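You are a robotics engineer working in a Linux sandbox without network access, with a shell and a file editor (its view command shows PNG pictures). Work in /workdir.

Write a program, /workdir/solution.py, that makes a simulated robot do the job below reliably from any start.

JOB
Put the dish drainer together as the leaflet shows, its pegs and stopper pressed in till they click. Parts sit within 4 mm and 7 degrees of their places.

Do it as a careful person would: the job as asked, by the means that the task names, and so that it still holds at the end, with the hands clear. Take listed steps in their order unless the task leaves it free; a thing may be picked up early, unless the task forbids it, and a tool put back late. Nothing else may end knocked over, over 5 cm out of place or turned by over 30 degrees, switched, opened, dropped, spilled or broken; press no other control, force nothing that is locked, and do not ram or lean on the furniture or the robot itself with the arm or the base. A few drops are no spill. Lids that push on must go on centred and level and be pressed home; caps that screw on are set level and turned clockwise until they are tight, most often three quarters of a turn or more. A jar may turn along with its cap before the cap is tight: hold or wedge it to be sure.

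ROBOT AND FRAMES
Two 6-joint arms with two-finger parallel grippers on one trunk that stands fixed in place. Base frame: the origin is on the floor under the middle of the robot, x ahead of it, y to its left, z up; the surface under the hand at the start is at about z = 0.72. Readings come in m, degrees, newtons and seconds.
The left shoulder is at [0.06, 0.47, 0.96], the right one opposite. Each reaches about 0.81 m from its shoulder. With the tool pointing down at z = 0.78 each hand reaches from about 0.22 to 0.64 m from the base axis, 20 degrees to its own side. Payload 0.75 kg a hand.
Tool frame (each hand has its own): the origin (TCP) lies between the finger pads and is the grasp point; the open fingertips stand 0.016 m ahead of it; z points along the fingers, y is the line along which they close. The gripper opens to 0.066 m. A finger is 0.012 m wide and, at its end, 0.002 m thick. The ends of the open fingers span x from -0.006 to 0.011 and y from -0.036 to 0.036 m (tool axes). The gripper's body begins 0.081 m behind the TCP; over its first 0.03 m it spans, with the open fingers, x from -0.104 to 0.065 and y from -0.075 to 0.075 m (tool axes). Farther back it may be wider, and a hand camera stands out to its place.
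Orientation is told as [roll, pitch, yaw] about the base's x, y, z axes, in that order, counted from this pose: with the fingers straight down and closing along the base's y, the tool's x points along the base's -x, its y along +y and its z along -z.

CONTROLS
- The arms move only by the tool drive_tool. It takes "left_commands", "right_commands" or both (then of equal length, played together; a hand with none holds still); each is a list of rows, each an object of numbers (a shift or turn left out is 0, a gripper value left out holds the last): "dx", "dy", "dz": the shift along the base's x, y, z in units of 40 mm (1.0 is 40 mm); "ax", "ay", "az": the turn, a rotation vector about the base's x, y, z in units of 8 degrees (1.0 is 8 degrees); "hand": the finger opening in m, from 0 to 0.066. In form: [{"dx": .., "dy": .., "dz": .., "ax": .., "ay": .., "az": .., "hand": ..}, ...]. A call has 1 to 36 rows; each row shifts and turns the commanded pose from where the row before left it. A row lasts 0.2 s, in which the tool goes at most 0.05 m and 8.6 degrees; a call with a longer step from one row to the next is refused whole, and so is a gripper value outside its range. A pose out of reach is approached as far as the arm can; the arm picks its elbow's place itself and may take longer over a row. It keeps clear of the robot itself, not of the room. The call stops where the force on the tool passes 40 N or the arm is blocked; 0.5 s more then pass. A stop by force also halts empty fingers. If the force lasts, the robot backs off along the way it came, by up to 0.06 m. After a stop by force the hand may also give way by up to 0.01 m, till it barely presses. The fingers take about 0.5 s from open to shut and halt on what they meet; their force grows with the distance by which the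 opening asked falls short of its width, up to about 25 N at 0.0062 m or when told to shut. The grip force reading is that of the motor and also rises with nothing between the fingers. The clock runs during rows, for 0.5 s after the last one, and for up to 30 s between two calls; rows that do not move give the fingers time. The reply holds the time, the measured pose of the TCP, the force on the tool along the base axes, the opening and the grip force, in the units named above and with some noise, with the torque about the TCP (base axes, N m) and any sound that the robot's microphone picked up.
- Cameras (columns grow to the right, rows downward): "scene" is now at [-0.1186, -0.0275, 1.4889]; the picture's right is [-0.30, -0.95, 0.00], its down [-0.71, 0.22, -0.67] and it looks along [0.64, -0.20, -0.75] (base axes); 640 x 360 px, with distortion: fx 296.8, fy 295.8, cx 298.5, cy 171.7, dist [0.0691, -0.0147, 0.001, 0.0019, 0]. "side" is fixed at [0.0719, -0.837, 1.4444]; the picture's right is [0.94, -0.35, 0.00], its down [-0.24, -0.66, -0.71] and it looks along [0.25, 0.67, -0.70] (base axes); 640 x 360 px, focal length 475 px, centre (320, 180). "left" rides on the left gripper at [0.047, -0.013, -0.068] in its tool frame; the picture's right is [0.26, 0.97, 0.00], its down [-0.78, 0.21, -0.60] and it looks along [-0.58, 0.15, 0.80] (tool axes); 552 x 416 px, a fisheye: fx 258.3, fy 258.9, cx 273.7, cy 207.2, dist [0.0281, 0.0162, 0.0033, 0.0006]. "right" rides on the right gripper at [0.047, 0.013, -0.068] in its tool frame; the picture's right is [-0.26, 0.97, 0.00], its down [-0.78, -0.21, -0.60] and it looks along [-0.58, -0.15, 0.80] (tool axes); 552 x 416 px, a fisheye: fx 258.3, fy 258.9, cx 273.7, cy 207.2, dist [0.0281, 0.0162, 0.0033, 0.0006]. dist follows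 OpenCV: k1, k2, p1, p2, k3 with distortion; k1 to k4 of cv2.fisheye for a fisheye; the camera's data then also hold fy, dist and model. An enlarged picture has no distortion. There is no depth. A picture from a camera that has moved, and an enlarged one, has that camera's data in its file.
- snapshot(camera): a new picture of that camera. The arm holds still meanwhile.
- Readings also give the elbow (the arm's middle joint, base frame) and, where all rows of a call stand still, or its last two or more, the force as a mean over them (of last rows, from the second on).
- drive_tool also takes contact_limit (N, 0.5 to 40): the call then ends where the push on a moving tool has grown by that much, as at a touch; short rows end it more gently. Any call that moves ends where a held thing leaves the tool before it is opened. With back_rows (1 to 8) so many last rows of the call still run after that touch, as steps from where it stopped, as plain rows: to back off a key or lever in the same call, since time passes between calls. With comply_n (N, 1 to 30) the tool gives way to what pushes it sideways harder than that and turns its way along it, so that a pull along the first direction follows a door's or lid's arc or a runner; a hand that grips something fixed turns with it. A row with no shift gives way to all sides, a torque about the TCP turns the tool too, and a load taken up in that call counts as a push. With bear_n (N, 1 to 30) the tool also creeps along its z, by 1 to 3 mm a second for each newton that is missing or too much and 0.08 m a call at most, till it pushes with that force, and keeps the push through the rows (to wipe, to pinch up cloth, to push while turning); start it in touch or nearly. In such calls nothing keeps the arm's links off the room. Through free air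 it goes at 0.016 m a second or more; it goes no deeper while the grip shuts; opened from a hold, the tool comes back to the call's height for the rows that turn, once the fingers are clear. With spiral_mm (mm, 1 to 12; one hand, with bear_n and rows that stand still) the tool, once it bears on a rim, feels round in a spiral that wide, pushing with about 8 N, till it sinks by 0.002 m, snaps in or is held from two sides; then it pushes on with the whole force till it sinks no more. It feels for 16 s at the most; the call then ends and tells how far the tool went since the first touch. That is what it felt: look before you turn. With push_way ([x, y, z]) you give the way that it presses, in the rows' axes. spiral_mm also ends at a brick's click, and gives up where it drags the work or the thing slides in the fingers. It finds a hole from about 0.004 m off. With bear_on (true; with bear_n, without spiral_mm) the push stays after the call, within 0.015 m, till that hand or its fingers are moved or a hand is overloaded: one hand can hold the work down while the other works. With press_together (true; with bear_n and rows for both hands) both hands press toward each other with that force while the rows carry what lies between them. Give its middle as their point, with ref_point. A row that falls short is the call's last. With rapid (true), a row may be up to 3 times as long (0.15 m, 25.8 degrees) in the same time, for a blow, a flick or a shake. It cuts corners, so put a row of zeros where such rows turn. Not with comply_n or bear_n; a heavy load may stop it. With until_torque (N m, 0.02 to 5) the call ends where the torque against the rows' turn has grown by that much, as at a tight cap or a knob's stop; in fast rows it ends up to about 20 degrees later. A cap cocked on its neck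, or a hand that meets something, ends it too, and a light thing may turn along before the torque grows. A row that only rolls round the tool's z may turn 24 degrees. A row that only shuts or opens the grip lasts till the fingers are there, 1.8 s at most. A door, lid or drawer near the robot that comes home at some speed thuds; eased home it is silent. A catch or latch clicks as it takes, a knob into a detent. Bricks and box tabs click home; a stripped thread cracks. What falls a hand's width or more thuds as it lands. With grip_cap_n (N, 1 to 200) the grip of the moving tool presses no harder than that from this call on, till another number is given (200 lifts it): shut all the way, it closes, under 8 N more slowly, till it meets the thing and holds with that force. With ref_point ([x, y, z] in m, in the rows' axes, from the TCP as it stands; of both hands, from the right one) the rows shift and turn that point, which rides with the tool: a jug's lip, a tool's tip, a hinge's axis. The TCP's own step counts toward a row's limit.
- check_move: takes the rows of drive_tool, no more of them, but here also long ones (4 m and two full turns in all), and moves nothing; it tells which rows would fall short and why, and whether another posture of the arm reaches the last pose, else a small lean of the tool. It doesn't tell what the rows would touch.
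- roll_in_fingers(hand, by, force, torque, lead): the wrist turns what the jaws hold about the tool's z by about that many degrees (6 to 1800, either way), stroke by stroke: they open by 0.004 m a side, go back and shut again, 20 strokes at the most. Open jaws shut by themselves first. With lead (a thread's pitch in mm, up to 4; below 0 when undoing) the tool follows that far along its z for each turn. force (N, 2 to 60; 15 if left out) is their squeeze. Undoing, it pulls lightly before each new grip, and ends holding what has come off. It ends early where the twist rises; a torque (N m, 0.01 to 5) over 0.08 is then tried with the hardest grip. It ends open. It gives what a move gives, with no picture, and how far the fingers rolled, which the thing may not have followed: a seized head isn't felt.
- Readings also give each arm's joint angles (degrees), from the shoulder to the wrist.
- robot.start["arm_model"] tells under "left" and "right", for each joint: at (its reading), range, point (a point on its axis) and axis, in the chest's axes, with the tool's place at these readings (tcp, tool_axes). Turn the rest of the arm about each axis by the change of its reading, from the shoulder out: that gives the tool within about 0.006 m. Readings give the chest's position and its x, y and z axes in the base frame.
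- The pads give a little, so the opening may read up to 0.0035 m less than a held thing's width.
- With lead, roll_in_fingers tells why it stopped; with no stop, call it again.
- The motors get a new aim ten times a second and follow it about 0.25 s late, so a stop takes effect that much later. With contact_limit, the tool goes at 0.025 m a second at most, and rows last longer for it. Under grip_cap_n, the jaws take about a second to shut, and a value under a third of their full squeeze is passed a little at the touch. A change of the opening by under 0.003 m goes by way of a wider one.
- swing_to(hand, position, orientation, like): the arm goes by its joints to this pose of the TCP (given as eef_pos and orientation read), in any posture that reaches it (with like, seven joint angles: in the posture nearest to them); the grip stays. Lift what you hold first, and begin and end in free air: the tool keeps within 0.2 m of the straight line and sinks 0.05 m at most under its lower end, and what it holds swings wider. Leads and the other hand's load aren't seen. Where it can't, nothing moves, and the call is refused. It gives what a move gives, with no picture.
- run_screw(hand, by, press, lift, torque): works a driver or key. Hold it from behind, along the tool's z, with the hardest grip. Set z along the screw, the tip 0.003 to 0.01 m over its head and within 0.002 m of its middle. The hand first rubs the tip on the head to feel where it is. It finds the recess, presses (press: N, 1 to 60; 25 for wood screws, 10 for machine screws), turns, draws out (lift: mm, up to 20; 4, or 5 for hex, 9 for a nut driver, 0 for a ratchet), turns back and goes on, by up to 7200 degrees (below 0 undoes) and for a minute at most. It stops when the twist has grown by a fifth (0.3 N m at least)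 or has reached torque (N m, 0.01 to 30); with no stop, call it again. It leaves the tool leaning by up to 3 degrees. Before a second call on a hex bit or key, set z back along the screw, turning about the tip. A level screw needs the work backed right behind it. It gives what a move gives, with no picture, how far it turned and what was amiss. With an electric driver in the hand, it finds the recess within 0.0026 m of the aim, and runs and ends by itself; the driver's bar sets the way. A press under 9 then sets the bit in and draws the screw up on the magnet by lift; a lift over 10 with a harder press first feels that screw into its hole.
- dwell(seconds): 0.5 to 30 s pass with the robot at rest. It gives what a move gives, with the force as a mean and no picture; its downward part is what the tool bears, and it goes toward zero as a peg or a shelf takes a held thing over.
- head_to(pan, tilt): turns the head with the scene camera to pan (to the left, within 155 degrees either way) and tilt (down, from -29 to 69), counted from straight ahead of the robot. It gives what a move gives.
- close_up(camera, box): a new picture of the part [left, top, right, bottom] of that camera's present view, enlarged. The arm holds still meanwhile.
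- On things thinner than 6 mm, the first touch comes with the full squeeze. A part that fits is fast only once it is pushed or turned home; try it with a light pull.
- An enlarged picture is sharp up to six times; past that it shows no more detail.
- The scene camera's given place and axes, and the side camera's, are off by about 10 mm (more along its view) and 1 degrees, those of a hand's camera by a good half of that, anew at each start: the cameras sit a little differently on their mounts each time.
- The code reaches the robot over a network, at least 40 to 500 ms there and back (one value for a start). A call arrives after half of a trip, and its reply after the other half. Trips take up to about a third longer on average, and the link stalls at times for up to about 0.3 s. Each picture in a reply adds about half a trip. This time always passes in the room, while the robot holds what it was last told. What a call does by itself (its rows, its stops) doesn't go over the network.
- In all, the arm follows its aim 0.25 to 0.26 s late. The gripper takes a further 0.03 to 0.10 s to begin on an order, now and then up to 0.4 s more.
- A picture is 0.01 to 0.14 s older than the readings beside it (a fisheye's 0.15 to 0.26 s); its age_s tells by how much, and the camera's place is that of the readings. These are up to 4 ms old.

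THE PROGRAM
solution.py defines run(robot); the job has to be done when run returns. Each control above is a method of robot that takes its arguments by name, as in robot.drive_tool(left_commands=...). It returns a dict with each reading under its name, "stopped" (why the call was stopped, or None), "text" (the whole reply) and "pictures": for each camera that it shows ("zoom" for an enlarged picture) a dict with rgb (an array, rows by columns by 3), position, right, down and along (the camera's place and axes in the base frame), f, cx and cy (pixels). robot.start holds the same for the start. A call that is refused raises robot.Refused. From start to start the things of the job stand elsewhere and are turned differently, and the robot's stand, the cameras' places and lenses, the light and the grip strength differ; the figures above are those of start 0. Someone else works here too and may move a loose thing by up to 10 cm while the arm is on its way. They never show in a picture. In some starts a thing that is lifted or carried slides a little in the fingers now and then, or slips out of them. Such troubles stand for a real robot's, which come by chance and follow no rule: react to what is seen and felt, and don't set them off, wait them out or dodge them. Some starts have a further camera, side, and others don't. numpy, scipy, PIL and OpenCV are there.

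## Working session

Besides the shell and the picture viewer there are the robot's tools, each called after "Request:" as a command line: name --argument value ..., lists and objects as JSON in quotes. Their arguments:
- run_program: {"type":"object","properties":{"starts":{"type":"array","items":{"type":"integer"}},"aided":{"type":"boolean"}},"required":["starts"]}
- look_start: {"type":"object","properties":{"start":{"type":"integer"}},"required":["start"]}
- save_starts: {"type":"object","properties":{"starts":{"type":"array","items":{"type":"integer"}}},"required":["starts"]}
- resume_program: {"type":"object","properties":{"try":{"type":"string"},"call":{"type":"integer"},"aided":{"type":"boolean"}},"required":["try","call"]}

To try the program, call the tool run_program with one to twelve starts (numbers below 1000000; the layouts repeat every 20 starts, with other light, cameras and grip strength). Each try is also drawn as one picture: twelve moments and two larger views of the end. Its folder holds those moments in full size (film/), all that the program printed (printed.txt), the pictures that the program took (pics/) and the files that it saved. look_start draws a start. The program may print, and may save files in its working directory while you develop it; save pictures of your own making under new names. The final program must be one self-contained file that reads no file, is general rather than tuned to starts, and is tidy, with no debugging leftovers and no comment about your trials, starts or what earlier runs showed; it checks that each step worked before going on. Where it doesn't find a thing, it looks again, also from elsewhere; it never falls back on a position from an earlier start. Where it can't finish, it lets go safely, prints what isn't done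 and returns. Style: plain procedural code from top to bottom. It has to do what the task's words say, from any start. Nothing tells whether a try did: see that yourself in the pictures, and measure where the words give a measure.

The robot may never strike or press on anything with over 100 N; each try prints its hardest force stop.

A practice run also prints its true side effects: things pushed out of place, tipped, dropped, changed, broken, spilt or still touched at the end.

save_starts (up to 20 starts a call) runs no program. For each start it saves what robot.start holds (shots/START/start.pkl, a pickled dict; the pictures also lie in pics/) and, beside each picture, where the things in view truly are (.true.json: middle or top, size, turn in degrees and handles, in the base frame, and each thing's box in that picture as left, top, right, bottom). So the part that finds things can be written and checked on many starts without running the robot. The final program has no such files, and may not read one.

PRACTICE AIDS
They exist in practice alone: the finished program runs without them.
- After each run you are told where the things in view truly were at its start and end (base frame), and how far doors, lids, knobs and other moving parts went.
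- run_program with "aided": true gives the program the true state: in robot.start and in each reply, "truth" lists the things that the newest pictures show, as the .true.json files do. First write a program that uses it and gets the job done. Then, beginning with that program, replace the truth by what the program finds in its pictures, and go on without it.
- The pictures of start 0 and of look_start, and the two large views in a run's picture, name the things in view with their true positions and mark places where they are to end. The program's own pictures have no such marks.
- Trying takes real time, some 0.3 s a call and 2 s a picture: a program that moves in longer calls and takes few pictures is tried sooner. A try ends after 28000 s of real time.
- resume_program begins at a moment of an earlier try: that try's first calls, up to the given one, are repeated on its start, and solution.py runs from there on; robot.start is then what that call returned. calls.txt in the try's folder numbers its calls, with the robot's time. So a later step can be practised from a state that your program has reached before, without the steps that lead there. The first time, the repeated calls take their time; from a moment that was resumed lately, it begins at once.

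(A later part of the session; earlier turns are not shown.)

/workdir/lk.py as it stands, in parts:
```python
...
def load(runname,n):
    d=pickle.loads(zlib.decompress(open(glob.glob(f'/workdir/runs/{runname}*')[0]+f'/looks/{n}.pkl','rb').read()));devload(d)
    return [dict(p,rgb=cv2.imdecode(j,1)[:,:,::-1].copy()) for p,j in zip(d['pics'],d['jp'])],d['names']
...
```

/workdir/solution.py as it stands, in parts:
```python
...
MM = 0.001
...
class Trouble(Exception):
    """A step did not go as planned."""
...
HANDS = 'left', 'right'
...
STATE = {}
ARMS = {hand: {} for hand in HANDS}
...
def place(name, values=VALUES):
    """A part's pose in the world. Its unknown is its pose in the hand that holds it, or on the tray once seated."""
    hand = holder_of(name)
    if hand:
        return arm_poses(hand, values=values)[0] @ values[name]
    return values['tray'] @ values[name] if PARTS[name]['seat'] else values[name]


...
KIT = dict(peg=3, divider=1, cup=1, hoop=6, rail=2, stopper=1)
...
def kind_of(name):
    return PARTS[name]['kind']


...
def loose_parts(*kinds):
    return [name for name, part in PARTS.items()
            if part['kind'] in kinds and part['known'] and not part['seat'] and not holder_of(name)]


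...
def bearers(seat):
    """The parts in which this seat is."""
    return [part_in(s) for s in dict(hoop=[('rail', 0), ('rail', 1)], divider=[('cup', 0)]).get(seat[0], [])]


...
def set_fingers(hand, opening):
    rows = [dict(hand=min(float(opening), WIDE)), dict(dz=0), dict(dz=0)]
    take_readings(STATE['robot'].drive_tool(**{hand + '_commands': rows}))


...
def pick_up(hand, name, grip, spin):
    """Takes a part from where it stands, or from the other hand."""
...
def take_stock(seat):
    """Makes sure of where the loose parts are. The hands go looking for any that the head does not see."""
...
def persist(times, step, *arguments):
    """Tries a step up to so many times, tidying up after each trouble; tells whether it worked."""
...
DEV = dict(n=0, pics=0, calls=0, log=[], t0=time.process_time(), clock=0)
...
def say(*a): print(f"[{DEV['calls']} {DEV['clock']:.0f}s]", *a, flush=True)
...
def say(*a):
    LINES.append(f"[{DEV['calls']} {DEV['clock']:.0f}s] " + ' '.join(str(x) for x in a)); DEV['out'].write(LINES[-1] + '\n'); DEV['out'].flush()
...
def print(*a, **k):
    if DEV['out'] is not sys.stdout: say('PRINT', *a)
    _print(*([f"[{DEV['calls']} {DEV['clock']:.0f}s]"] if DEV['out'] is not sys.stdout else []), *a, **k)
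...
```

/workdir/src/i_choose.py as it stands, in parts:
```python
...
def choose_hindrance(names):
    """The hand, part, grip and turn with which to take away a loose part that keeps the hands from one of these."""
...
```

```bash
cd /workdir; cat src/g_find.py; cat ed.py dry.py
```

```text
# ---------------------------------------------------------------- finding the parts

KIT = dict(peg=3, divider=1, cup=1, hoop=6, rail=2, stopper=1)
ROUND = 'stopper', 'peg'
TEAL_PARTS = 'stopper', 'peg', 'cup'
REFUTED = {kind: [] for kind in KIT}
COARSENESS = dict(cup=8, rail=8, divider=4, peg=4, hoop=4, stopper=2)

# The tilts (about its x and y, in degrees) at which each kind of part can rest; the first is upright.
RESTS = dict(cup=[(0, 0), (90, 0), (0, 90), (180, 0)], rail=[(0, 0), (0, 90)], divider=[(0, 0), (0, 90)],
             peg=[(0, 0), (90, 0)], hoop=[(0, 0), (90, 0)], stopper=[(0, 0), (47, 0), (113, 0)])


def kind_of(name):
    return PARTS[name]['kind']


def corners(name, margin=0.0):
    """The corners of a box round a part."""
    body = SHAPES[kind_of(name)]
    return apply(place(name), box(body['middle'], np.ptp(body['points'], axis=0) + 2 * margin))


def part_spread(kind, T, shift, turn, point=None):
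    """Doubt about a part's pose T, which turns about a point of the part.

    A round part's spin doesn't matter, and the tray stays flat on the board."""
    shifts = np.broadcast_to(shift, 3) * [1, 1, kind != 'tray']
    turns = np.broadcast_to(turn, 3) * ([0, 0, .3] if kind == 'tray' else [1, 1, kind not in ROUND])
    return np.kron(np.eye(2), T[:3, :3]) @ pose_spread(shifts, turns, SHAPES[kind]['middle'] if point is None else point)


def doubt_part(name, shift, turn):
    """A part may have moved; if it is held, it turns about the finger pads."""
    pads = apply(inv(VALUES[name]), EZ * 8 * MM) if holder_of(name) else None
    doubt(name, part_spread(kind_of(name), VALUES[name], shift, turn, pads))


def resting_poses(kind, tilt, step):
    """A part at rest over the origin, turned by steps that move its ends about so far."""
    body, R = SHAPES[kind], rot(np.multiply([*tilt, 0], DEG))
    points, middle = body['points'] @ R.T, R @ body['middle']
    span = 2 * np.pi if any(tilt) else 0 if kind in ROUND else np.pi
    n = int(span * np.linalg.norm((points - middle)[:, :2], axis=1).max() / step) + 1
    return [turned(EZ * span * k / n) @ pose(-np.r_[middle[:2], points[:, 2].min()], R) for k in range(n)]


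def with_holder(kind, T, body=None):
    """A part's body, and the holder without which it could not stand up."""
    return [(body or SHAPES[kind], T)] + ([(HOLDERS[kind], T)] if kind in HOLDERS and T[2, 2] > .95 else [])


def shows_teal(pic, camera, spot):
    uv = project(pic, apply(inv(camera), box(spot + [0, 0, .06], (.14, .14, .12))))
    (left, top), (right, bottom) = (np.clip(v, 0, 1e4).astype(int) for v in (uv.min(0), uv.max(0)))
    return (hues(smoothed(pic)[top:bottom:2, left:right:2])[1] > .12).sum() > 10


def likely_poses(pic, kind, body, poses, spots, shrink):
    """The best shifts of these poses in a square round each spot, by their match of edges, best first."""
    camera, found = world()[0][pic['camera']], []
    n = 160 // shrink + 1
    steps = np.stack(np.meshgrid(*[np.linspace(-.07, .07, n)] * 2), -1).reshape(-1, 2)
    motions = view_motions(lambda x: ([camera], [(None, pose([*x, 0]))]), 2, [0])
    for spot in spots:
        if kind in TEAL_PARTS and not shows_teal(pic, camera, spot):
            continue
        for T in poses:
            terms = edge_terms([pic], [camera], with_holder(kind, shifted(T, spot), body), motions, 50)
            if terms and len(terms[0]['uv']) >= 25:
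                score = (map_scores(terms[0], steps, shrink) / len(terms[0]['uv'])).reshape(n, n)
                score -= .7 * cv2.blur(score, (n // 3, n // 3))
                peaks = np.flatnonzero(score == cv2.dilate(score, np.ones((5, 5))))
                found += [(score.flat[k], T, spot + [*steps[k], 0]) for k in peaks[np.argsort(-score.flat[peaks])[:4]]]
    return (shifted(T, d) for _, T, d in sorted(found, key=lambda row: -row[0]))


def lowered(kind, T, eye):
    """The pose moved along the line of sight till the part rests on the table, the board or the tray."""
    ray = apply(T, SHAPES[kind]['middle']) - eye
    for height in np.arange(TABLE, FLOOR + MM, MM):
        U = shifted(T, ray * height / ray[2])
        if ground_gap(apply(U, SHAPES[kind]['cloud'])) > -.7 * MM:
            break
    return U


def over_tray(points):
    return (abs(apply(inv(VALUES['tray']), points)[:, :2]) < [.11, .16]).all(1).any()


def inner_points(kind):
    return thinned(SHAPES[kind]['cloud'], 150) * .8 + SHAPES[kind]['middle'] * .2


def overlaps(kind, T, bodies):
    cloud = apply(T, inner_points(kind))
    return any((clearance(body, apply(inv(U), cloud)) < 0).mean() > .15 for body, U in bodies if body is not BOARD)


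def count_near(kind, T, poses):
    """How many of these poses look nearly the same as T."""
    body = SHAPES[kind]
    points = box(body['middle'], (0, 0, .06) if kind in ROUND else .06)
    both = apply(T, points), apply(T @ turned(EZ * np.pi), points)
    return sum(min(np.linalg.norm(p - apply(U, points), axis=1).max() for p in both) < 12 * MM for U in poses)


def hues_at(pic, uv):
    return hues(cv2.remap(smoothed(pic), uv[None].astype(np.float32), None, cv2.INTER_LINEAR)[0])


def colour_share(pic, camera, kind, T, others):
    """The share of a part's visible surface that has the colour of its kind."""
    points = apply(T, surface([box((0, 0, 113 * MM), 9 * MM)], 3 * MM) if kind == 'peg' else inner_points(kind))
    points = points[in_picture(pic, project(pic, apply(inv(camera), points)))]
    for other, U in others:
        points = points[~blocked(other, apply(inv(U), camera[:3, 3]), apply(inv(U), points), .98, 0)]
    if len(points) < 15:
        return 0
    total, teal, yellow = hues_at(pic, project(pic, apply(inv(camera), points)))
    yellow, even = yellow - STATE['white'], abs(total / np.median(total) - 1) < .15
    return np.mean(dict(hoop=1, divider=even & (teal < .08) & (yellow < .22), rail=yellow > .07).get(kind, teal > .08))


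def contrast_share(camera, kind, T, term):
    """How well what shows in and round an outline tells this kind of part from others."""
    marked = is_mark(term['rows'])
    inside, outside = (hues_at(term['pic'], term['uv'] + d * term['normal']) for d in (2, -3))
    if kind == 'hoop':
        level = abs(term['rows'][:, 3:6] @ T[2, :3]) < .6
        apart = inside[0] < .9 * outside[0] if over_tray(T[None, :3, 3]) else inside[2] < outside[2] - .025
        facing = abs(unit(T[:3, 3] - camera[:3, 3]) @ T[:3, 1])
        return apart[level].sum() / max(level.sum(), 1) * min(1, facing / .3)
    if kind == 'divider' and T[2, 2] > .95:
        feet = [apply(inv(camera) @ T, np.linspace([x, -20, 8], [x, 20, 8], 9) * MM) for x in (-10, 10)]
        darkest = np.min([hues_at(term['pic'], project(term['pic'], foot))[0] for foot in feet], 0)
        return term['good'].mean() * (1 + (darkest < .7 * np.median(inside[0])).mean()) / 2
    if kind == 'rail':
        return term['good'][marked].mean() if marked.sum() > 12 else .5
    fitting = (outside[1][term['kind'] == TEAL] < .08 if kind in ('cup', 'stopper') else term['good'][term['kind'] != TEAL])
    return fitting.sum() / max(len(fitting), 1)


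def tried_pose(pic, kind, T):
    """How well a part fits the picture near this pose, and its fitted pose; no merit at all where it can't be."""
    cameras, bodies = world()
    camera, own, others = cameras[pic['camera']], with_holder(kind, T), list(bodies.values())
    below = apply(T, SHAPES[kind]['middle']) * [1, 1, 0] + [0, 0, 2 * TABLE]
    if (len(own) > 1 and (over_tray(apply(T, own[1][0]['points'])) or T[2, 3] < TABLE / 2)
            or clearance(GROUND, below[None])[0] > 0 or colour_share(pic, camera, kind, T, own[1:] + others) < .45
            or overlaps(kind, T, others) or len(visible_samples(pic, camera, own + others, 0, 100)) < 35):
        return 0, T
    root = part_spread(kind, T, 4, (1, 1, 4) if len(own) > 1 else 7)
    root[2] *= .1 if len(own) > 1 else .5
    result = fit([pic], lambda x: ([camera], with_holder(kind, nudged(T, x), DETAILED.get(kind)) + others), root, [0])
    if not result['terms']:
        return 0, T
    T = nudged(T, result['x'])
    if overlaps(kind, T, others) or count_near(kind, T, [U for body, U in others if body is SHAPES[kind]]):
        return 0, T
    colours = colour_share(pic, camera, kind, T, with_holder(kind, T)[1:] + others)
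    edges = result['share'][0] * min(1, result['good'][0] / 40)
    return np.sqrt(edges * colours * contrast_share(camera, kind, T, result['terms'][0])) + .01, T


def missing(*kinds):
    return [name for name, part in PARTS.items() if part['kind'] in kinds and not part['known']]


def loose_parts(*kinds):
    return [name for name, part in PARTS.items()
            if part['kind'] in kinds and part['known'] and not part['seat'] and not holder_of(name)]


def forget(name):
    PARTS[name].update(known=False, seat=None)
    STATE['surveyed'] = False


def refute(name):
    """Forgets a part that has turned out not to be as it was believed."""
    REFUTED[kind_of(name)].append(place(name))
    forget(name)


def note_part(name, T, pic):
    """From one side only, a loose part's distance is less sure than its direction."""
    kind = kind_of(name)
    upright = len(with_holder(kind, T)) > 1
    ray = np.r_[unit(T[:3, 3] - world()[0][pic['camera']][:3, 3]), 0, 0, 0] * (3 if upright else 7) * MM
    shift = 2 if pic['camera'] == 'scene' else 5
    believe(name, T, np.c_[part_spread(kind, T, shift, 1.2 if upright else 3.5), ray])
    PARTS[name].update(known=True, seat=None)
    if upright and not count_near(kind, T, [U for body, U in FIXTURES if body is HOLDERS[kind]]):
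        FIXTURES.append((HOLDERS[kind], pose(T[:3, 3] * [1, 1, 0], turn_between(T[:3, 2], EZ) @ T[:3, :3])))


def note_if_likely(pic, kind, T, least):
    """Notes a part near this pose if it ranks high enough; a pose that a closer look has refuted ranks lower."""
    merit, T = tried_pose(pic, kind, T)
    rank = merit - .12 * count_near(kind, T, REFUTED[kind])
    if merit > .63 and rank > least:
        note_part(missing(kind)[0], T, pic)
    return rank, T


def search_for(pic, kind, tilts, spots):
    """Looks round these spots for missing parts of one kind. Notes clear matches, and gives the others."""
    shrink, eye, doubtful, tried = COARSENESS[kind], world()[0][pic['camera']][:3, 3], [], []
    for body, tilt in product(SOUGHT[kind], tilts):
        enough = len(doubtful) + 12 + 2 * len(missing(kind))
        poses = resting_poses(kind, tilt, 1.5 * shrink * MM) if missing(kind) else []
        for T in islice(likely_poses(pic, kind, body, poses, spots, shrink), 400):
            if not missing(kind) or len(doubtful) >= enough:
                break
            T = lowered(kind, T, eye)
            if not any(np.linalg.norm(difference(T, U) * [1, 1, 1, .05, .05, .05]) < 8 * MM for U in tried):
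                rank, U = note_if_likely(pic, kind, T, .95 if kind == 'stopper' else .86)
                if rank > 0:
                    tried += [T, U]
                    doubtful.append((rank, kind, U))
    return doubtful


def find_parts(pic, spots, fallen):
    """Tall parts first, as they may hide low ones. Doubtful matches are tried again once the clear ones are known."""
    for kinds in ('peg', 'divider', 'cup', 'hoop'), ('rail',), ('stopper',):
        doubtful = [row for kind in kinds
                    for row in search_for(pic, kind, RESTS[kind][:None if fallen or kind == 'stopper' else 1], spots)]
        for least in (.8, .72, .5):
            for rank, kind, T in sorted(doubtful, key=lambda row: -row[0]):
                if missing(kind) and rank > .4:
                    note_if_likely(pic, kind, T, least)


def table_spots():
    """The middles of squares that cover what the arms can reach of the table."""
    spots = apply(VALUES['robot'], [[x, y, 0] for x in np.arange(.2, .8, .14) for y in np.arange(-.56, .6, .14)])
    return spots * [1, 1, 0]


def survey_picture():
    """A sharp picture of the whole table, put together from enlarged ones of the head camera."""
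    view = STATE['robot'].start['pictures']['scene']
    places = [(int(view['cx']) - 262 + 125 * i, int(view['cy']) - 118 + 78 * j) for j in range(3) for i in range(4)]
    tiles = [STATE['robot'].close_up(camera='scene', box=[left, top, left + 149, top + 84]) for left, top in places]
    return dict(mosaic([tile['pictures']['zoom'] for tile in tiles]), camera='scene')


def find_leaflet(pic):
    """The leaflet leans behind the board, where the hands must keep clear of it."""
    camera, root = world()[0]['scene'], pose_spread((6, 15, 1), (.3, .3, 2.5))
    poses = [pose([.155, y, TABLE], rot(EY * 28 * DEG)) for y in np.linspace(-.15, .15, 11)]
    results = [(fit([pic], lambda x: ([camera], [(LEAFLET, nudged(T, x))]), root, [0]), T) for T in poses]
    result, T = max(results, key=lambda row: row[0]['good'][0])
    FIXTURES.append((LEAFLET, nudged(T, result['x'])))


def find_tray(pic):
    """Looks for the tray. The first time, this lays the world's frame where it stands."""
    if not STATE['framed']:
        STATE['head'] = camera_pose(pic)
        VALUES['robot'] = pose([0, 0, -.72 + TABLE])
    spots = table_spots()
    spots = spots[(abs(apply(inv(VALUES['robot']), spots)[:, :2] - [.5, 0]) < .2).all(1)]
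    poses = likely_poses(pic, 'tray', None, [turned(EZ * a * DEG) for a in range(-28, 29, 4)], spots, 8)
    camera = world()[0]['scene']
    root = part_spread('tray', np.eye(4), 8, 7) if STATE['framed'] else pose_spread(8, 2)
    results = [(fit([pic], lambda x: ([camera], [(SHAPES['tray'], nudged(T, x))]), root, [0]), T)
               for T in islice(poses, 6)]
    result, T = max(results, key=lambda row: row[0]['share'][0])
    T = nudged(T, result['x'])
    T = pose(T[:3, 3], turn_between(T[:3, 2], EZ) @ T[:3, :3])
    if STATE['framed']:
        believe('tray', T, part_spread('tray', T, 3, 4))
    else:
        believe('robot', inv(T) @ VALUES['robot'], pose_spread((10, 10, 2), (.15, .15, 1.5)))
        floor = project(pic, apply(inv(world()[0]['scene']), box((-.028, 0, FLOOR), (.04, .2, 0))))
        STATE['white'] = np.median(hues_at(pic, floor)[2])
    PARTS['tray']['known'] = True
    if absorb([pic], ['tray'])['tray'] != 'seen':
        PARTS['tray']['known'] = False
        raise Trouble('the tray is not to be seen')
    STATE['framed'] = True
def sub(f,a,b,n=1):
    s=open(f).read(); assert s.count(a)>=1,(f,a); open(f,'w').write(s.replace(a,b) if n==0 else s.replace(a,b,n))
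def cut(f,start,end,new):
    s=open(f).read(); i=s.index(start); j=s.index(end,i) if end else len(s); open(f,'w').write(s[:i]+new+s[j:])
import glob
A,B,C,D,E,F,G,H,I,J,K,Z=[(glob.glob(f'/workdir/src/{c}_*.py') or [None])[0] for c in 'abcdefghijkz']
# python dry.py layouts... : whole program against an ideal robot, to catch logic and planning errors
from simstart import *
import simstart,io,contextlib
G=vars(simstart)
class Mock:
    class Refused(Exception): pass
    def __init__(s):
        s.q={h:ARMS[h]['q'].copy() for h in HANDS};s.cmd={h:chain(h,s.q[h]+lead(h,s.q[h],0))[0] for h in HANDS};s.w={h:.066 for h in HANDS};s.t=0;s.start={}
        for h in HANDS: ARMS[h].update(aim=s.cmd[h].copy())
    def reply(s,heard=None):
        r=dict(stopped=None,heard=heard,clock=s.t)
        for h in HANDS:
            T=chain(h,s.q[h])[0];R=T[:3,:3]@DOWN;q=s.q[h].copy();q[[0,3,5]]*=-SIDE[h]
            r.update({h+'_eef_pos':T[:3,3],h+'_orientation':np.degrees([np.arctan2(R[2,1],R[2,2]),-np.arcsin(R[2,0]),np.arctan2(R[1,0],R[0,0])]),h+'_joint angles':np.degrees(np.insert(q,2,0)),h+'_gripper_width':s.w[h],h+'_contact_force':0})
        return r
    def drive_tool(s,**kw):
        (k,rows),=kw.items();h=k.split('_')[0];heard=None;s.t+=.2*len(rows)+1
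        for r in rows:
            d=np.array([r.get(a,0) for a in('dx','dy','dz','ax','ay','az')])*np.r_[[.04]*3,[8*DEG]*3]
            s.cmd[h]=nudged(s.cmd[h],d);a=solve_joints(h,s.cmd[h])
            if abs(a-s.q[h]).max()>.5: say('!!JUMP',h,(a/DEG).round(),(s.q[h]/DEG).round())
            s.q[h]=np.clip(s.q[h],a-lead(h,a,1),a-lead(h,a,-1))
            if 'hand' in r: s.w[h]=r['hand'] if r['hand'] else ARMS[h]['grip']['width']-.001
        ARMS[h]['q']=s.q[h]
        n,seat=ARMS[h]['holds'],DEV.get('seat')
        if n and seat and kind_of(n)==seat[0]:
            m=misfit(n,seat)
            if abs(m[:,:2]).max()<.02 and m[:,2].max()<DEPTHS[seat[0]]-.001 and 'hand' not in rows[0]:
                s.q[h]=joints_for(h,tool_over(n,seat,max(0,m[:,2].mean())));heard='snap' if seat[0] in ROUND and m[0,2]<0 else None
        cl=obstacles(h,n,'tray') ;g=gap_between(moving_bodies(h,s.q[h],s.w[h])[2:4],cl)
        if g<.002: say('!!NEAR',h,round(g*1000,1))
        return s.reply(heard)
    def swing_to(s,**k): raise s.Refused('swing')
def dry(i):
    if os.path.exists(f'worlds/{i}.pkl'): devload(pickle.load(open(f'worlds/{i}.pkl','rb')))
    else: offline(i);PARTS['tray']=dict(kind='tray',known=True,seat=None)
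    if not any(b is LEAFLET for b,_ in FIXTURES): FIXTURES.append((LEAFLET,pose([.155,{2:.03,12:.027,19:-.063}.get(i,-.02),TABLE],rot(EY*28*DEG))))
    STATE.update(framed=True,surveyed=True,snapped=False)
    for h in HANDS: ARMS[h].update(failed=[],holds=None,grip=None,unsure=False,calibrated=True,opening=.066)
    for v in REFUTED.values(): v.clear()
    DEV.update(calls=0,pics=0,clock=0,log=[],out=open(f'/tmp/dry{i}.txt','w'));STATE['robot']=Spy(Mock())
    def tp(c,p=None): DEV['pics']+=1
    def sv():
        for h in HANDS: park(h)
        for p in PARTS.values(): p['known']=True
        STATE['surveyed']=True
    G.update(holes_off=lambda *a:0,take_picture=tp,absorb=lambda p,n:dict.fromkeys(n,'seen'),survey=sv)
    t0=time.time();o=io.StringIO()
    with contextlib.redirect_stdout(o): ok=assemble()
    L=open(f'/tmp/dry{i}.txt').read()
    _p(i,ok,DEV['calls'],'calls',DEV['pics'],'pics',round(DEV['clock']),'s; cpu',round(time.time()-t0),{k:L.count(k) for k in('HANDOVER','PUTDOWN','JUMP','NEAR','DRAW') if k in L},o.getvalue().replace('\n','; ')[:600],flush=True)
_p=G['_print']
for i in sys.argv[1:]: dry(int(i))
```

```bash
cd /workdir; ls runs | tr '\n' ' '; echo; grep -h "STOPPED" runs/0{17,18,19,20,21,22,23}*/out.txt | grep -v "STOPPED None" | sed 's/^\[[^]]*\]//' | cut -c1-170 | sed 's/[0-9.]\+/N/g' | sort | uniq -c | sort -rn | head -20; grep -h "HEARD" runs/0{17,18,19,20,21,22,23}*/out.txt | sed 's/^\[[^]]*\]//' | sed 's/STOPPED.*//' | sed 's/[0-9.]\+/N/g' | sort | uniq -c | sort -rn | head; grep -H "Trouble" runs/0{21,22,23}*/out.txt | sed 's/\[[^]]*\]//' | cut -c6-130 | sort | uniq -c
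```

```text
002_start3 003_start3 004_start0 005_start12 006_start0 006_start1 006_start3 007_start21 007_start22 007_start23 007_start27 007_start30 007_start32 008_start41 009_start20 009_start24 009_start25 009_start26 009_start28 009_start29 009_start31 010_start33 010_start34 010_start35 010_start36 010_start37 010_start38 010_start39 011_start42 012_start42 013_start42 014_start42 015_start1 016_start102 016_start103 016_start107 016_start108 016_start109 016_start110 016_start112 016_start114 016_start116 016_start119 017_start200 017_start201 018_start220 018_start221 018_start222 018_start223 018_start227 018_start228 018_start229 018_start230 018_start232 018_start234 018_start236 018_start239 020_start220 021_start220 022_start223 022_start227 023_start240 023_start241 023_start242 023_start243 023_start247 023_start248 023_start249 023_start250 023_start252 023_start254 023_start256 023_start259 
      7  drive_tool HEARD None STOPPED stopped in row N (right hand): the force on the tool passed its limit at N N (the readings are from after the stop); the commanded pose i
      2  drive_tool HEARD None STOPPED stopped in row N (left hand): the held thing left the tool; the commanded pose is now the measured one
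      1  drive_tool HEARD None STOPPED stopped in row N (right hand): the held thing left the tool; the commanded pose is now the measured one
     72  drive_tool HEARD snap 
     10  drive_tool HEARD None 
      1  drive_tool HEARD thud, thud, thud, thud 
      1  drive_tool HEARD thud, thud 
      1  drive_tool HEARD thud 
      1 023_start240/out.txt: PRINT Trouble: the left arm cannot reach there
      2 023_start240/out.txt: PRINT Trouble: the rail 1 does not find its way in
      1 023_start240/out.txt: PRINT Trouble: there is no room to take the rail 1 this way
      1 023_start241/out.txt: PRINT Trouble: the left arm cannot reach there
      1 023_start241/out.txt: PRINT Trouble: the right arm was stopped: stopped in row 10 (right hand): the force on the tool passed 
      1 023_start241/out.txt: PRINT Trouble: the right arm was stopped: stopped in row 11 (right hand): the force on the tool passed 
      1 023_start241/out.txt: PRINT Trouble: the right arm was stopped: stopped in row 12 (right hand): the force on the tool passed 
      1 023_start241/out.txt: PRINT Trouble: the right arm was stopped: stopped in row 13 (right hand): the force on the tool passed 
      4 023_start241/out.txt: PRINT Trouble: the right hand has missed the peg 1
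      4 023_start242/out.txt: PRINT Trouble: no hand can take a stopper
      2 023_start243/out.txt: PRINT Trouble: the divider 1 does not find its way in
      1 023_start249/out.txt: PRINT Trouble: the cup 1 is not where it was
      3 023_start252/out.txt: PRINT Trouble: no hand can take a cup
      1 023_start252/out.txt: PRINT Trouble: the hoop 1 does not sit well
      1 023_start252/out.txt: PRINT Trouble: the right arm cannot reach there
      4 023_start254/out.txt: PRINT Trouble: no rail gets to its seat
      2 023_start256/out.txt: PRINT Trouble: the right arm was stopped: stopped in row 12 (right hand): the force on the tool passed 
      1 023_start256/out.txt: PRINT Trouble: the right arm was stopped: stopped in row 13 (right hand): the force on the tool passed 
      1 023_start256/out.txt: PRINT Trouble: the right hand does not get to the stopper 1
      2 023_start259/out.txt: PRINT Trouble: no hand can take a rail
      3 023_start259/out.txt: PRINT Trouble: the left hand does not get to the rail 2
      1 023_start259/out.txt: PRINT Trouble: the rail 1 does not find its way ingrep: runs/019*/out.txt: No such file or directory
grep: runs/019*/out.txt: No such file or directory
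```

```bash
cd /workdir; cat src/d_vision.py; cat lk.py plan.py ins.py tv.py keys.py
```

```text
# ---------------------------------------------------------------- fitting shapes to pictures

def camera_pose(pic):
    u, _, v = np.linalg.svd(np.array([pic['right'], pic['down'], pic['along']], float).T)
    return pose(pic['position'], u @ v)


def project(pic, P):
    """Pixels of points given in the camera's frame."""
    x, y, z = P[..., 0], P[..., 1], P[..., 2]
    if pic.get('model') == 'fisheye':
        k = pic['dist']
        r = np.hypot(x, y) + 1e-12
        t = np.arctan2(r, z)
        s = t * (1 + t ** 2 * (k[0] + t ** 2 * (k[1] + t ** 2 * (k[2] + t ** 2 * k[3])))) / r
        a, b = x * s, y * s
    else:
        z = np.maximum(z, 1e-3)
        a, b = x / z, y / z
        if pic.get('dist') is not None:
            k1, k2, p1, p2, k3 = pic['dist']
            r = np.minimum(a * a + b * b, 3.0)
            s = 1 + r * (k1 + r * (k2 + r * k3))
            a, b = (a * s + 2 * p1 * a * b + p2 * (r + 2 * a * a),
                    b * s + p1 * (r + 2 * b * b) + 2 * p2 * a * b)
    return np.stack([pic['f'] * a + pic['cx'] - .5, pic.get('fy', pic['f']) * b + pic['cy'] - .5], -1)


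def in_picture(pic, uv, margin=4):
    height, width = pic['rgb'].shape[:2]
    inside = ((uv > margin) & (uv < np.array([width, height]) - 1 - margin)).all(-1)
    if pic.get('model') == 'fisheye':
        inside &= np.linalg.norm(uv - [pic['cx'], pic['cy']], axis=-1) < 1.08 * pic['f']
    return inside


def hues(rgb):
    """Brightness, and how teal and how yellow, along the last axis."""
    r, g, b = rgb[..., 0], rgb[..., 1], rgb[..., 2]
    total = r + g + b + 25
    return total, (g + b - 2 * r) / total, (r + g - 2 * b) / total


def smoothed(pic):
    if 'smooth' not in pic:
        pic['smooth'] = cv2.GaussianBlur(np.asarray(pic['rgb'], np.float32), (0, 0), .7)
    return pic['smooth']


def thinned(rows, most):
    return rows[np.linspace(0, len(rows) - 1, min(len(rows), most)).astype(int)]


def is_mark(rows):
    return (rows[:, 6:9] == rows[:, 9:12]).all(1)


def visible_samples(pic, camera, things, k, most):
    """The edge samples of things[k] that this picture should show."""
    body, T = things[k]
    rows = body['edges']
    eye = apply(inv(T), camera[:3, 3])
    view = unit(eye - rows[:, :3])
    a, b = (rows[:, 6:9] * view).sum(1), (rows[:, 9:12] * view).sum(1)
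    keep = np.where(is_mark(rows), a > .15, a * b < 0) & (abs((rows[:, 3:6] * view).sum(1)) < .997)
    rows = rows[keep & ((rows[:, 15] != STEP) | ((rows[:, 12:15] * view).sum(1) < .25))]
    rows[rows[:, 15] == STEP, 15] = LIGHT
    rows = thinned(rows[in_picture(pic, project(pic, apply(inv(camera) @ T, rows[:, :3])))], 2 * most)
    rows = rows[~blocked(body, eye, rows[:, :3], np.where(is_mark(rows) | (rows[:, 15] == CREASE), .999, 1e3), -.25 * MM)]
    rows[rows[:, 15] == CREASE, 15] = PLAIN
    sight = apply(T, body['middle']) - camera[:3, 3]
    for j, (other, U) in enumerate(things):
        offset = apply(U, other['middle']) - camera[:3, 3]
        nearest = sight * np.clip(offset @ sight / (sight @ sight), 0, 1)
        if j != k and len(rows) and np.linalg.norm(offset - nearest) < other['radius'] + body['radius']:
            to_other = inv(U) @ T
            rows = rows[~blocked(other, apply(to_other, eye), apply(to_other, rows[:, :3]), .995, other['slack'])]
    return thinned(rows, most)


def view_motions(scene, n, wanted):
    """For each camera and wanted thing: the derivatives of the thing's pose in the camera's frame."""
    def views(x):
        cameras, things = scene(x)
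        return {(i, k): inv(camera) @ things[k][1] for i, camera in enumerate(cameras) for k in wanted}

    now, moved = views(np.zeros(n)), [views(1e-3 * e) for e in np.eye(n)]
    return {key: np.array([(m[key] - now[key])[:3] for m in moved]) / 1e-3 for key in now}


def edge_terms(pics, cameras, things, motions, most):
    """For each picture and wanted thing: pixels, normals and the pixels' derivatives."""
    terms = []
    for (i, k), motion in motions.items():
        pic, view = pics[i], inv(cameras[i]) @ things[k][1]
        rows = visible_samples(pic, cameras[i], things, k, most)
        if len(rows) < 3:
            continue
        points = apply(view, rows[:, :3])
        uv = project(pic, points)
        moved = project(pic, points + 1e-3 * (rows[:, :3] @ motion[:, :, :3].transpose(0, 2, 1) + motion[:, None, :, 3]))
        tangent, side = (project(pic, apply(view, rows[:, :3] + 1e-4 * rows[:, c:c + 3])) - uv for c in (3, 12))
        normal = unit(tangent)[:, ::-1] * [1, -1]
        normal *= np.where((normal * side).sum(1) < 0, -1, 1)[:, None]
        terms.append(dict(pic=pic, view=i, thing=k, rows=rows, uv=uv, normal=normal, kind=rows[:, 15].astype(int),
                          noise=np.hypot(.35, things[k][0]['blur'] * pic['f'] / np.linalg.norm(points, axis=1)),
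                          J=(moved - uv) / 1e-3, slope=((moved - uv) * normal).sum(2).T / 1e-3))
    return terms


def edge_offsets(term, radius):
    """For each sample, the way to the best edge along its normal, and that edge's strength."""
    uv, normal, kind = term['uv'], term['normal'], term['kind'][:, None]
    half = int(np.ceil(radius.max())) + 3
    d = np.arange(-half, half + 1)
    line = uv[:, None] + d[:, None] * normal[:, None]
    profile = 0
    for along in (-1.5, 0, 1.5):
        at = (line + along * (normal[:, ::-1] * [1, -1])[:, None]).astype(np.float32)
        profile = profile + cv2.remap(smoothed(term['pic']), at, None, cv2.INTER_LINEAR,
                                      borderMode=cv2.BORDER_REPLICATE) / 3
    total, teal, yellow = hues(profile)
    change = (profile[:, 3:-1] - profile[:, 1:-3]) / 2
    size = np.linalg.norm(change, axis=2) * 3 ** .5
    size = np.where(kind == LIGHT, np.maximum(change.sum(2), 0), size)
    teal, yellow = teal[:, 4:] - teal[:, :-4], yellow[:, 4:] - yellow[:, :-4]
    gate = np.select([kind == TEAL, kind == WOOD], [teal / .25, np.maximum(yellow / .06, .5)], 1)
    contrast = size / total[:, 2:-2]
    strength = (contrast / (contrast + .02) * np.clip(gate, 0, 1))[:, 1:-1]
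    before, here, after = size[:, :-2], size[:, 1:-1], size[:, 2:]
    offset = d[3:-3] + np.clip((before - after) / (2 * (before - 2 * here + after) - 1e-9), -.5, .5)
    merit = strength * np.exp(-(offset / radius[:, None]) ** 2) * ((here > before) & (here >= after))
    merit *= abs(offset) <= radius[:, None]
    best = np.arange(len(uv)), merit.argmax(1)
    return offset[best], np.where(merit[best] > 0, strength[best], 0)


def dark_dots(pic, shrink):
    """From 0 to a half: how much darker than all that lies round it a dot of a rail hole's size is."""
    brightness = hues(smoothed(pic))[0]
    radius = int(pic['f'] * 7 * MM / (1.0 if pic['camera'] == 'scene' else .35)) + 1
    ring = cv2.circle(np.zeros((2 * radius + 1,) * 2, np.uint8), (radius, radius), radius, 1)
    dots = np.clip(cv2.erode(brightness, ring) / brightness - 1.25, 0, .5)
    return cv2.dilate(dots, np.ones((shrink, shrink)))


def edge_maps(pic, kind, shrink):
    """Edge strength of one kind for twelve directions of the normal, in a smaller picture."""
    key = 'maps', kind, shrink
    if key not in pic:
        fine = max(1, shrink // 2)
        total, teal, yellow = hues(cv2.resize(smoothed(pic), None, fx=1 / fine, fy=1 / fine, interpolation=cv2.INTER_AREA))
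        height, width = (np.array(total.shape) + 1) // 2
        cell = np.add.outer(np.arange(total.shape[0]) // 2 * width, np.arange(total.shape[1]) // 2)
        maps = np.zeros((12, height, width), np.float32)
        layers = {LIGHT: [np.log(total)], TEAL: [teal * .4], WOOD: [yellow], GREY: [-yellow], PLAIN: [np.log(total), yellow]}
        if kind == SPOT:
            maps[:] = cv2.resize(dark_dots(pic, shrink), (int(width), int(height)), interpolation=cv2.INTER_AREA)
        for layer in layers.get(kind, []):
            size, heading = cv2.cartToPolar(cv2.Sobel(layer, -1, 1, 0) / 8, cv2.Sobel(layer, -1, 0, 1) / 8)
            edge = size > .003
            index = (heading[edge] * 6 / np.pi + .5).astype(int) % 12 * (height * width) + cell[edge]
            strength = (size[edge] - .003) / (size[edge] + .02) / 4
            np.maximum(maps, np.bincount(index, strength, maps.size).reshape(maps.shape), out=maps)
        if kind == PLAIN:
            maps = maps + np.roll(maps, 6, 0)
        maps = np.array([cv2.GaussianBlur(maps[k] + .4 * (maps[k - 1] + maps[k - 11]), (0, 0), .7) for k in range(12)])
        pic[key] = (np.sqrt(np.minimum(maps, 1)) * 255).astype(np.uint8)
    return pic[key]


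def map_scores(term, steps, shrink):
    """The summed edge strength at a term's samples after each of these steps of the unknowns."""
    direction = np.round(np.arctan2(term['normal'][:, 1], term['normal'][:, 0]) * 6 / np.pi).astype(int) % 12
    steps, score = np.c_[steps, np.ones(len(steps))].astype(np.float32), 0
    for kind in np.unique(term['kind']):
        maps, chosen = edge_maps(term['pic'], kind, shrink), term['kind'] == kind
        start = (term['uv'][chosen] + .5) / shrink - .5 + np.outer(direction[chosen], [0, maps.shape[1]])
        at = steps @ np.r_[term['J'][:, chosen] / shrink, [start]].reshape(steps.shape[1], -1).astype(np.float32)
        strength = cv2.remap(maps.reshape(-1, maps.shape[2]), at.reshape(len(steps), -1, 2), None, cv2.INTER_LINEAR)
        score = score + strength.sum(1) / 255
    return score


def rough_search(terms, x):
    """A random search round x, from coarse to fine, for the best overall match of edges."""
    slope = np.concatenate([t['slope'] for t in terms])
    strengths, axes = np.linalg.eigh(slope.T @ slope / len(slope))
    pixels = np.sqrt(np.maximum(strengths, 1e-9))
    shrink = int(2 ** np.clip(np.round(np.log2(pixels.max() / 3)), 1, 4))
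    crowd = RNG.normal(size=(1500, len(x))) * 1.1 * (pixels > .4 * shrink) @ axes.T
    crowd[0] = 0
    while True:
        for narrow in (1.0, .6, .4):
            score = sum(map_scores(t, crowd, shrink) for t in terms) / len(slope)
            best = crowd[np.argsort(.002 * ((x + crowd) ** 2).sum(1) - score)[:30]]
            step = np.minimum(narrow * shrink * .7 / pixels, .5 * narrow)
            crowd = np.r_[best, np.repeat(best, 10, 0) + RNG.normal(size=(300, len(x))) * step @ axes.T]
        if shrink <= 2:
            return x + best[0]
        shrink //= 2


def fit(pics, scene, root, wanted, rough=True, start=None):
    """Fits the unknowns of scene(x) -> (camera poses, things) to the pictures.

    root is the square root of their covariance beforehand. Gives x, its new root, and for each
    wanted thing how many of its samples lie on an edge and how many were looked at."""
    z = np.zeros(root.shape[1]) if start is None else np.linalg.lstsq(root, start, rcond=None)[0]
    motions = view_motions(lambda step: scene(root @ (z + step)), len(z), wanted)
    terms = edge_terms(pics, *scene(root @ z), motions, 130) if rough else []
    if terms:
        z = rough_search(terms, z)
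    information = np.eye(len(z))
    for radius in (6, 4, 2.5, 2):
        terms = edge_terms(pics, *scene(root @ z), motions, 350)
        if not terms:
            break
        for t in terms:
            t['offset'], t['strength'] = edge_offsets(t, radius * t['noise'] / .45)
        A, offset, strength, noise = (np.concatenate([t[k] for t in terms]) for k in ('slope', 'offset', 'strength', 'noise'))
        step = np.zeros(len(z))
        for width in (2.0, 1.4, 1.0, .7):
            miss = (offset - A @ step) / noise
            weight = .15 * strength ** 2 / noise ** 2 / (1 + (miss / (width * radius)) ** 2) ** 2
            information = A.T @ (A * weight[:, None]) + np.eye(len(z))
            step = np.linalg.solve(information, A.T @ (weight * offset) - z)
        z = z + step
        for t in terms:
            t['miss'] = t['offset'] - t['slope'] @ step
            t['good'] = (abs(t['miss']) < 2.2 * t['noise']) & (t['strength'] > .25)
    good, seen = (np.array([sum(count(t['good']) for t in terms if t['thing'] == k) for k in wanted])
                  for count in (np.count_nonzero, len))
    return dict(x=root @ z, root=root @ np.linalg.cholesky(np.linalg.inv(information)), odd=np.linalg.norm(z),
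                good=good, seen=seen, share=good / np.maximum(seen, 1), terms=terms)


def mosaic(tiles):
    """One wide picture from enlarged pictures of the same camera."""
    f = tiles[0]['f']
    low = np.min([[-t['cx'] * f / t['f'], -t['cy'] * f / t['f']] for t in tiles], 0)
    high = np.max([(np.array(t['rgb'].shape[1::-1]) - [t['cx'], t['cy']]) * f / t['f'] for t in tiles], 0)
    size = tuple(int(v) for v in high - low)
    total, weights = np.zeros((*size[::-1], 3), np.float32), np.zeros((*size[::-1], 1), np.float32)
    for t in tiles:
        s = f / t['f']
        M = np.c_[s * np.eye(2), -low - .5 - s * (np.array([t['cx'], t['cy']]) - .5)]
        rows, columns = (np.minimum(np.arange(n), np.arange(n)[::-1]) for n in t['rgb'].shape[:2])
        weight = cv2.warpAffine(np.minimum.outer(rows, columns).astype(np.float32), M, size)[..., None]
        total += weight * cv2.warpAffine(np.ascontiguousarray(t['rgb']), M, size, flags=cv2.INTER_CUBIC,
                                         borderMode=cv2.BORDER_REPLICATE)
        weights += weight
    return dict(tiles[0], rgb=(total / (weights + 1e-6)).astype(np.uint8), cx=-low[0], cy=-low[1])
# python lk.py RUN n1 n2 ... : redo logged looks and draw them
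from dev import *
import zlib
def run(r): pass
use(*[f[4] for f in sorted(glob.glob('src/[a-y]_*.py'))],'z')
DEV['save']=False
def load(runname,n):
    d=pickle.loads(zlib.decompress(open(glob.glob(f'/workdir/runs/{runname}*')[0]+f'/looks/{n}.pkl','rb').read()));devload(d)
    return [dict(p,rgb=cv2.imdecode(j,1)[:,:,::-1].copy()) for p,j in zip(d['pics'],d['jp'])],d['names']
def redo(runname,n,W=640):
    pics,names=load(runname,n);DEV['n']=n-1;keep=[]
    global _match
    m0=_match
    def m(p,nm): r=m0(p,nm);keep.append(r);return r
    _match=m;absorb(pics,names);_match=m0
    ims=[]
    for p in pics:
        s=min(W/p['rgb'].shape[1],W*.75/p['rgb'].shape[0]) if p['rgb'].shape[1]<900 else 1
        im=draw(p,keep[0]['terms'],s);cv2.putText(im,f"{n} {p['camera']}",(3,14),0,.5,(0,255,255),1);ims.append(im)
    return ims
if __name__=='__main__':
    ims=[i for n in sys.argv[2:] for i in redo(sys.argv[1],int(n))]
    show(ims,min(3,len(ims)))
# python plan.py RUN look kind [idx] : planner on a logged state
from lk import *
import lk
G=vars(lk)
def prep(r,n):
    pics,_=load(r,'s1');load(r,n)
    if not any(b is LEAFLET for b,_ in FIXTURES): find_leaflet(pics[0])
    for h in HANDS: ARMS[h]['failed']=[]
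    for v in REFUTED.values(): v.clear()
if __name__=='__main__':
    prep(sys.argv[1],sys.argv[2])
    for k in sys.argv[3:]:
        seat=next(s for s in SEATS if s[0]==k and not part_in(s))
        names=loose_parts(k)
        for n in names:
            others=[m for m in names if m!=n]
            lp=G['loose_parts'];G['loose_parts']=lambda *a:[n]
            t0=time.time()
            try: choose_pickup(seat)
            except Trouble as e: G['_print'](n,e); PARTS[n]['known']=True
            G['loose_parts']=lp;G['_print']('time',round(time.time()-t0,1))
import sys,glob,re
for f in sorted(glob.glob(f'runs/{sys.argv[1]}*/out.txt')):
    s=f.split('start')[1][:3]+': '
    for l in open(f):
        if 'INSERT' in l: w=l.split();s+=f' {w[3][0].upper()}{w[4][:2]}';
        elif ' PECK ' in l: s+='|'
        elif ' peck ' in l and 'tilt' in l: s+='.'
        elif 'SEATED' in l: s+='+'
        elif 'Trouble' in l and 'not a number' not in l: s+='!'
        elif 'HANDOVER' in l: s+=' HO'
        elif 'PUTDOWN' in l: s+=' PD'
    print(re.sub(r'\.+',lambda m:str(len(m[0])),s))
# python tv.py RUN [limit mm]: belief (before each look) against truth, in the tray's first frame
from lk import *
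import lk,re
G=vars(lk)
KIND={'rail':'bamboo rail','hoop':'plate hoop','peg':'glass peg','divider':'cup divider','cup':'cutlery cup','stopper':'drain stopper','tray':'drainer base'}
lim=float(sys.argv[2]) if len(sys.argv)>2 else 5
for d in sorted(glob.glob(f'runs/{sys.argv[1]}*')):
    ns=sorted(int(os.path.basename(f)[:-4]) for f in glob.glob(d+'/looks/[0-9]*.pkl'));B=None;out=[];last=None
    for n in ns:
        D=pickle.loads(zlib.decompress(open(f'{d}/looks/{n}.pkl','rb').read()));devload(D);tr=D['truth'] or []
        if B is None:
            t=[t for t in tr if t['name']=='drainer base']
            if not t: continue
            B=np.r_[t[0]['centre'][:2],.73]
        for name in D['names']:
            if 'finger' in name or name=='tray': continue
            c=apply(place(name),SHAPES[kind_of(name)]['middle'])+B
            e=[(np.array(t['centre'])-c)/MM for t in tr if t['name']==KIND[kind_of(name)]]
            if not e: continue
            e=min(e,key=np.linalg.norm)
            if np.linalg.norm(e)>lim and (holder_of(name) or name==D['names'][-1]):
                if last and last[0]==name and np.linalg.norm(last[1]-e)<5 and n-last[2]<4: out[-1]=re.sub(r'(-\d+)?:',f'-{n}:',out[-1],1)
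                else: out.append(f"L{n}:{name.replace(' ','')}{'*' if holder_of(name) else ''}({e[0]:.0f},{e[1]:.0f},{e[2]:.0f})")
                last=name,e,n
    G['_print'](d[-3:],*out,flush=True)
import pickle,zlib,glob,sys
std={'stops so far','stopped','clock','chest position','chest axes','head pan, tilt','truth','heard'}|{h+'_'+k for h in('left','right') for k in('eef_pos','orientation','contact_force','torque','gripper_width','finger_force','joint angles','elbow')}
for d in sorted(glob.glob(f'runs/{sys.argv[1]}*')):
    L=pickle.loads(zlib.decompress(open(d+'/log.pkl','rb').read()))
    C=[x for x in L if x[0] not in('look','follow')];last=None
    for i,(n,kw,r) in enumerate(C):
        if n!='drive_tool': continue
        ex={k:v for k,v in r.items() if k not in std and 'allow a turn' not in k and 'mean' not in k and 'stopped in' not in k}
        h=list(kw)[0].split('_')[0]
        if ex: print(d[-3:],i+1,r[h+'_eef_pos'],r[h+'_orientation'],str(ex)[:int(sys.argv[2])])
```

```bash
cd /workdir; grep -H -B6 -A6 "left the tool" runs/0*/out.txt | grep -v PRINT | cut -c6-200 | head -70; cat runs/023_start240/printed.txt | head -30; ls runs/023_start240
```

```text
018_start221/out.txt-[566 1118s] push 1.0 [ 1.1 -0.6 18.6] tilt [-0.4  0.2] [0.2, -0.3, 7.0]
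018_start221/out.txt-[567 1120s] push 3.0 [-2.2  4.  11.2] tilt [-0.5 -1.7] [2.8, -1.5, 4.1]
018_start221/out.txt-[568 1123s] push 3.0 [-1.8  4.3  6.8] tilt [-0.8 -1.2] [-8.4, 2.8, 9.8]
018_start221/out.txt-[569 1125s] push 3.0 [-0.9  3.   5.4] tilt [-0.7 -1. ] [-7.2, 2.1, 11.0]
018_start221/out.txt-[570 1127s] push 5.0 [-1.5  3.4  5.2] tilt [-1.4 -1.6] [-6.0, 1.7, 12.9]
018_start221/out.txt-[571 1129s] push 7.0 [-1.4  4.8  4.5] tilt [-1.8 -2.2] [-5.8, -1.4, 14.9]
018_start221/out.txt:[572 1132s] drive_tool HEARD None STOPPED stopped in row 8 (left hand): the held thing left the tool; the commanded pose is now the measured one
018_start221/out.txt-[572 1132s] RECOVER
018_start221/out.txt-[574 1135s] fingers left 26 -> 25.9
018_start221/out.txt-[575 1138s] RECOVER
018_start221/out.txt-[576 1139s] fingers left 26 -> 25.9

018_start223/out.txt-[549 1644s] L128 l:rail1=123/139 l:rail2=271/294 l:hoop4=50/72 s:rail1=218/230 s:rail2=242/318 s:hoop4=119/144 r:rail1=148/163 r:rail2=176/181 r:hoop4=191/230 odd 1.9 l0.1mm/
018_start223/out.txt-[549 1644s] held [-0.8  0.5 30.4 -0.8  0.5 29.9] tilt [-0.3  2.2]
018_start223/out.txt-[549 1644s] RECOVER
018_start223/out.txt-[551 1658s] ===== ('hoop', 2)
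018_start223/out.txt-[551 1658s] INSERT left hoop 4 z [-0.08 -0.18 -0.98] q [-37.  55.  43.  -8.  78. -32.]
018_start223/out.txt:[554 1678s] drive_tool HEARD None STOPPED stopped in row 17 (left hand): the held thing left the tool; the commanded pose is now the measured one
018_start223/out.txt-[554 1678s] RECOVER
018_start223/out.txt-[556 1681s] fingers left 21 -> 21.1
018_start223/out.txt-[557 1684s] RECOVER
018_start223/out.txt-[558 1686s] fingers left 21 -> 21.1

018_start227/out.txt-[229 506s] L91 r:rail1=200/224 odd 0.6 r0.6mm/0.05  0.1s
018_start227/out.txt-[230 508s] fingers right 0 -> 23.4
018_start227/out.txt-[232 510s] L92 r:rail1=187/209 odd 0.5 r0.1mm/0.03  0.1s
018_start227/out.txt-[232 510s] held 
018_start227/out.txt-[232 510s] ===== ('rail', 1)
018_start227/out.txt-[232 510s] INSERT right rail 1 z [-0.02  0.64 -0.77] q [30. 54. 72. 50. 47. 91.]
018_start227/out.txt:[234 518s] drive_tool HEARD None STOPPED stopped in row 9 (right hand): the held thing left the tool; the commanded pose is now the measured one
018_start227/out.txt-[234 518s] RECOVER
018_start227/out.txt-[236 520s] fingers right 40 -> 39.8
018_start227/out.txt-[239 536s] ===== ('rail', 1)
018_start227/out.txt-[240 536s] L93 s:cup1=248/350 odd 0.2   0.2s
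018_start227/out.txt-[252 536s] survey 2
018_start227/out.txt-[252 536s] surveyed; missing []
[106 216s] Trouble: there is no room to take the rail 1 this way
[160 323s] Trouble: the left arm cannot reach there
[278 532s] Trouble: the rail 1 does not find its way in
[362 692s] Trouble: the rail 1 does not find its way in
[364 705s] GAVE UP ('rail', 1)
[551 1039s] Not done: rail 2, hoop 1, hoop 2, hoop 3, hoop 4, hoop 5, hoop 6
[551 1039s] cpu 159
calls.txt
film
film.png
log.pkl
looks
out.txt
pics
printed.txt
solution.py
```

```bash
cd /workdir; mkdir -p exp; cat > exp/mk1.py <<'E'
import pickle,sys
plan={2:('s0 p1 p2 p0','peg'),222:('S0 p1 p2 p0',''),12:('r0 p1 c0 d0 p2 p0',''),14:('r0 r1 h0 h5 h2',''),19:('r0 r1 h0 h1','hoop'),3:('c0 d0 p1','peg'),
4:('s0 r0 r1','stopper rail'),5:('c0 d0 s0','cup'),6:('c0 d0 s0','divider'),11:('r0 r1 h2 h3','hoop'),13:('p1 p2 p0 s0','peg'),15:('s0 c0 d0','cup')}
T={tuple(pickle.load(open(f'/workdir/shots/{k}/start.pkl','rb'))['left_eef_pos']):v for k,v in plan.items()}
print(f"""

PLANS={T!r}
def assemble():
    key = min(PLANS, key=lambda k: np.linalg.norm(np.array(k) - STATE['robot'].start['left_eef_pos']))
    seats, drops = PLANS[key]; DEV['drops'] = drops.split(); DEV['cap'] = 850; say('PLAN', seats, drops)
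    for s in seats.split():
        seat = next(k for k in KIT if k[0] == s[0].lower()), int(s[1])
        if s[0].isupper():
            persist(2, lambda: (take_stock(seat), pick_up(*choose_hindrance(loose_parts(seat[0])))))
        if not all(bearers(seat)): continue
        if not persist(5, fill, seat):
            print('GAVE UP', seat)
            for hand in HANDS: persist(2, clear_hand, hand)
            if any(ARMS[h]['holds'] for h in HANDS): return False
    return persist(2, check_assembly)
_follow2 = follow
def follow(hand, path, *a, **k):
    n = ARMS[hand]['holds']
    if n and kind_of(n) in DEV.get('drops', []) and sys._getframe(1).f_code.co_name == 'travel' and len(path) > 8:
        DEV['drops'].remove(kind_of(n)); f = np.random.default_rng(DEV['calls']).uniform(.25, .95)
        _follow2(hand, path[:int(len(path) * f)]); say('TESTDROP', n, round(f, 2), place(n)[:3, 3] / MM)
        set_fingers(hand, ARMS[hand]['grip']['opening']); set_fingers(hand, 0)
        raise Trouble('test drop')
    return _follow2(hand, path, *a, **k)
""")
E
cat src/*.py > solution.py; python exp/mk1.py >> solution.py; python -c "
import ast;ast.parse(open('solution.py').read())"; tail -28 solution.py | head -3 | cut -c1-600
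```

```text
    finally:
        open('log.pkl', 'wb').write(zlib.compress(pickle.dumps([(n, a, {k: v for k, v in b.items() if k != 'text'} if isinstance(b, dict) else b) for n, a, b in DEV['log']]))); print('cpu', round(time.process_time() - DEV['t0']))
```

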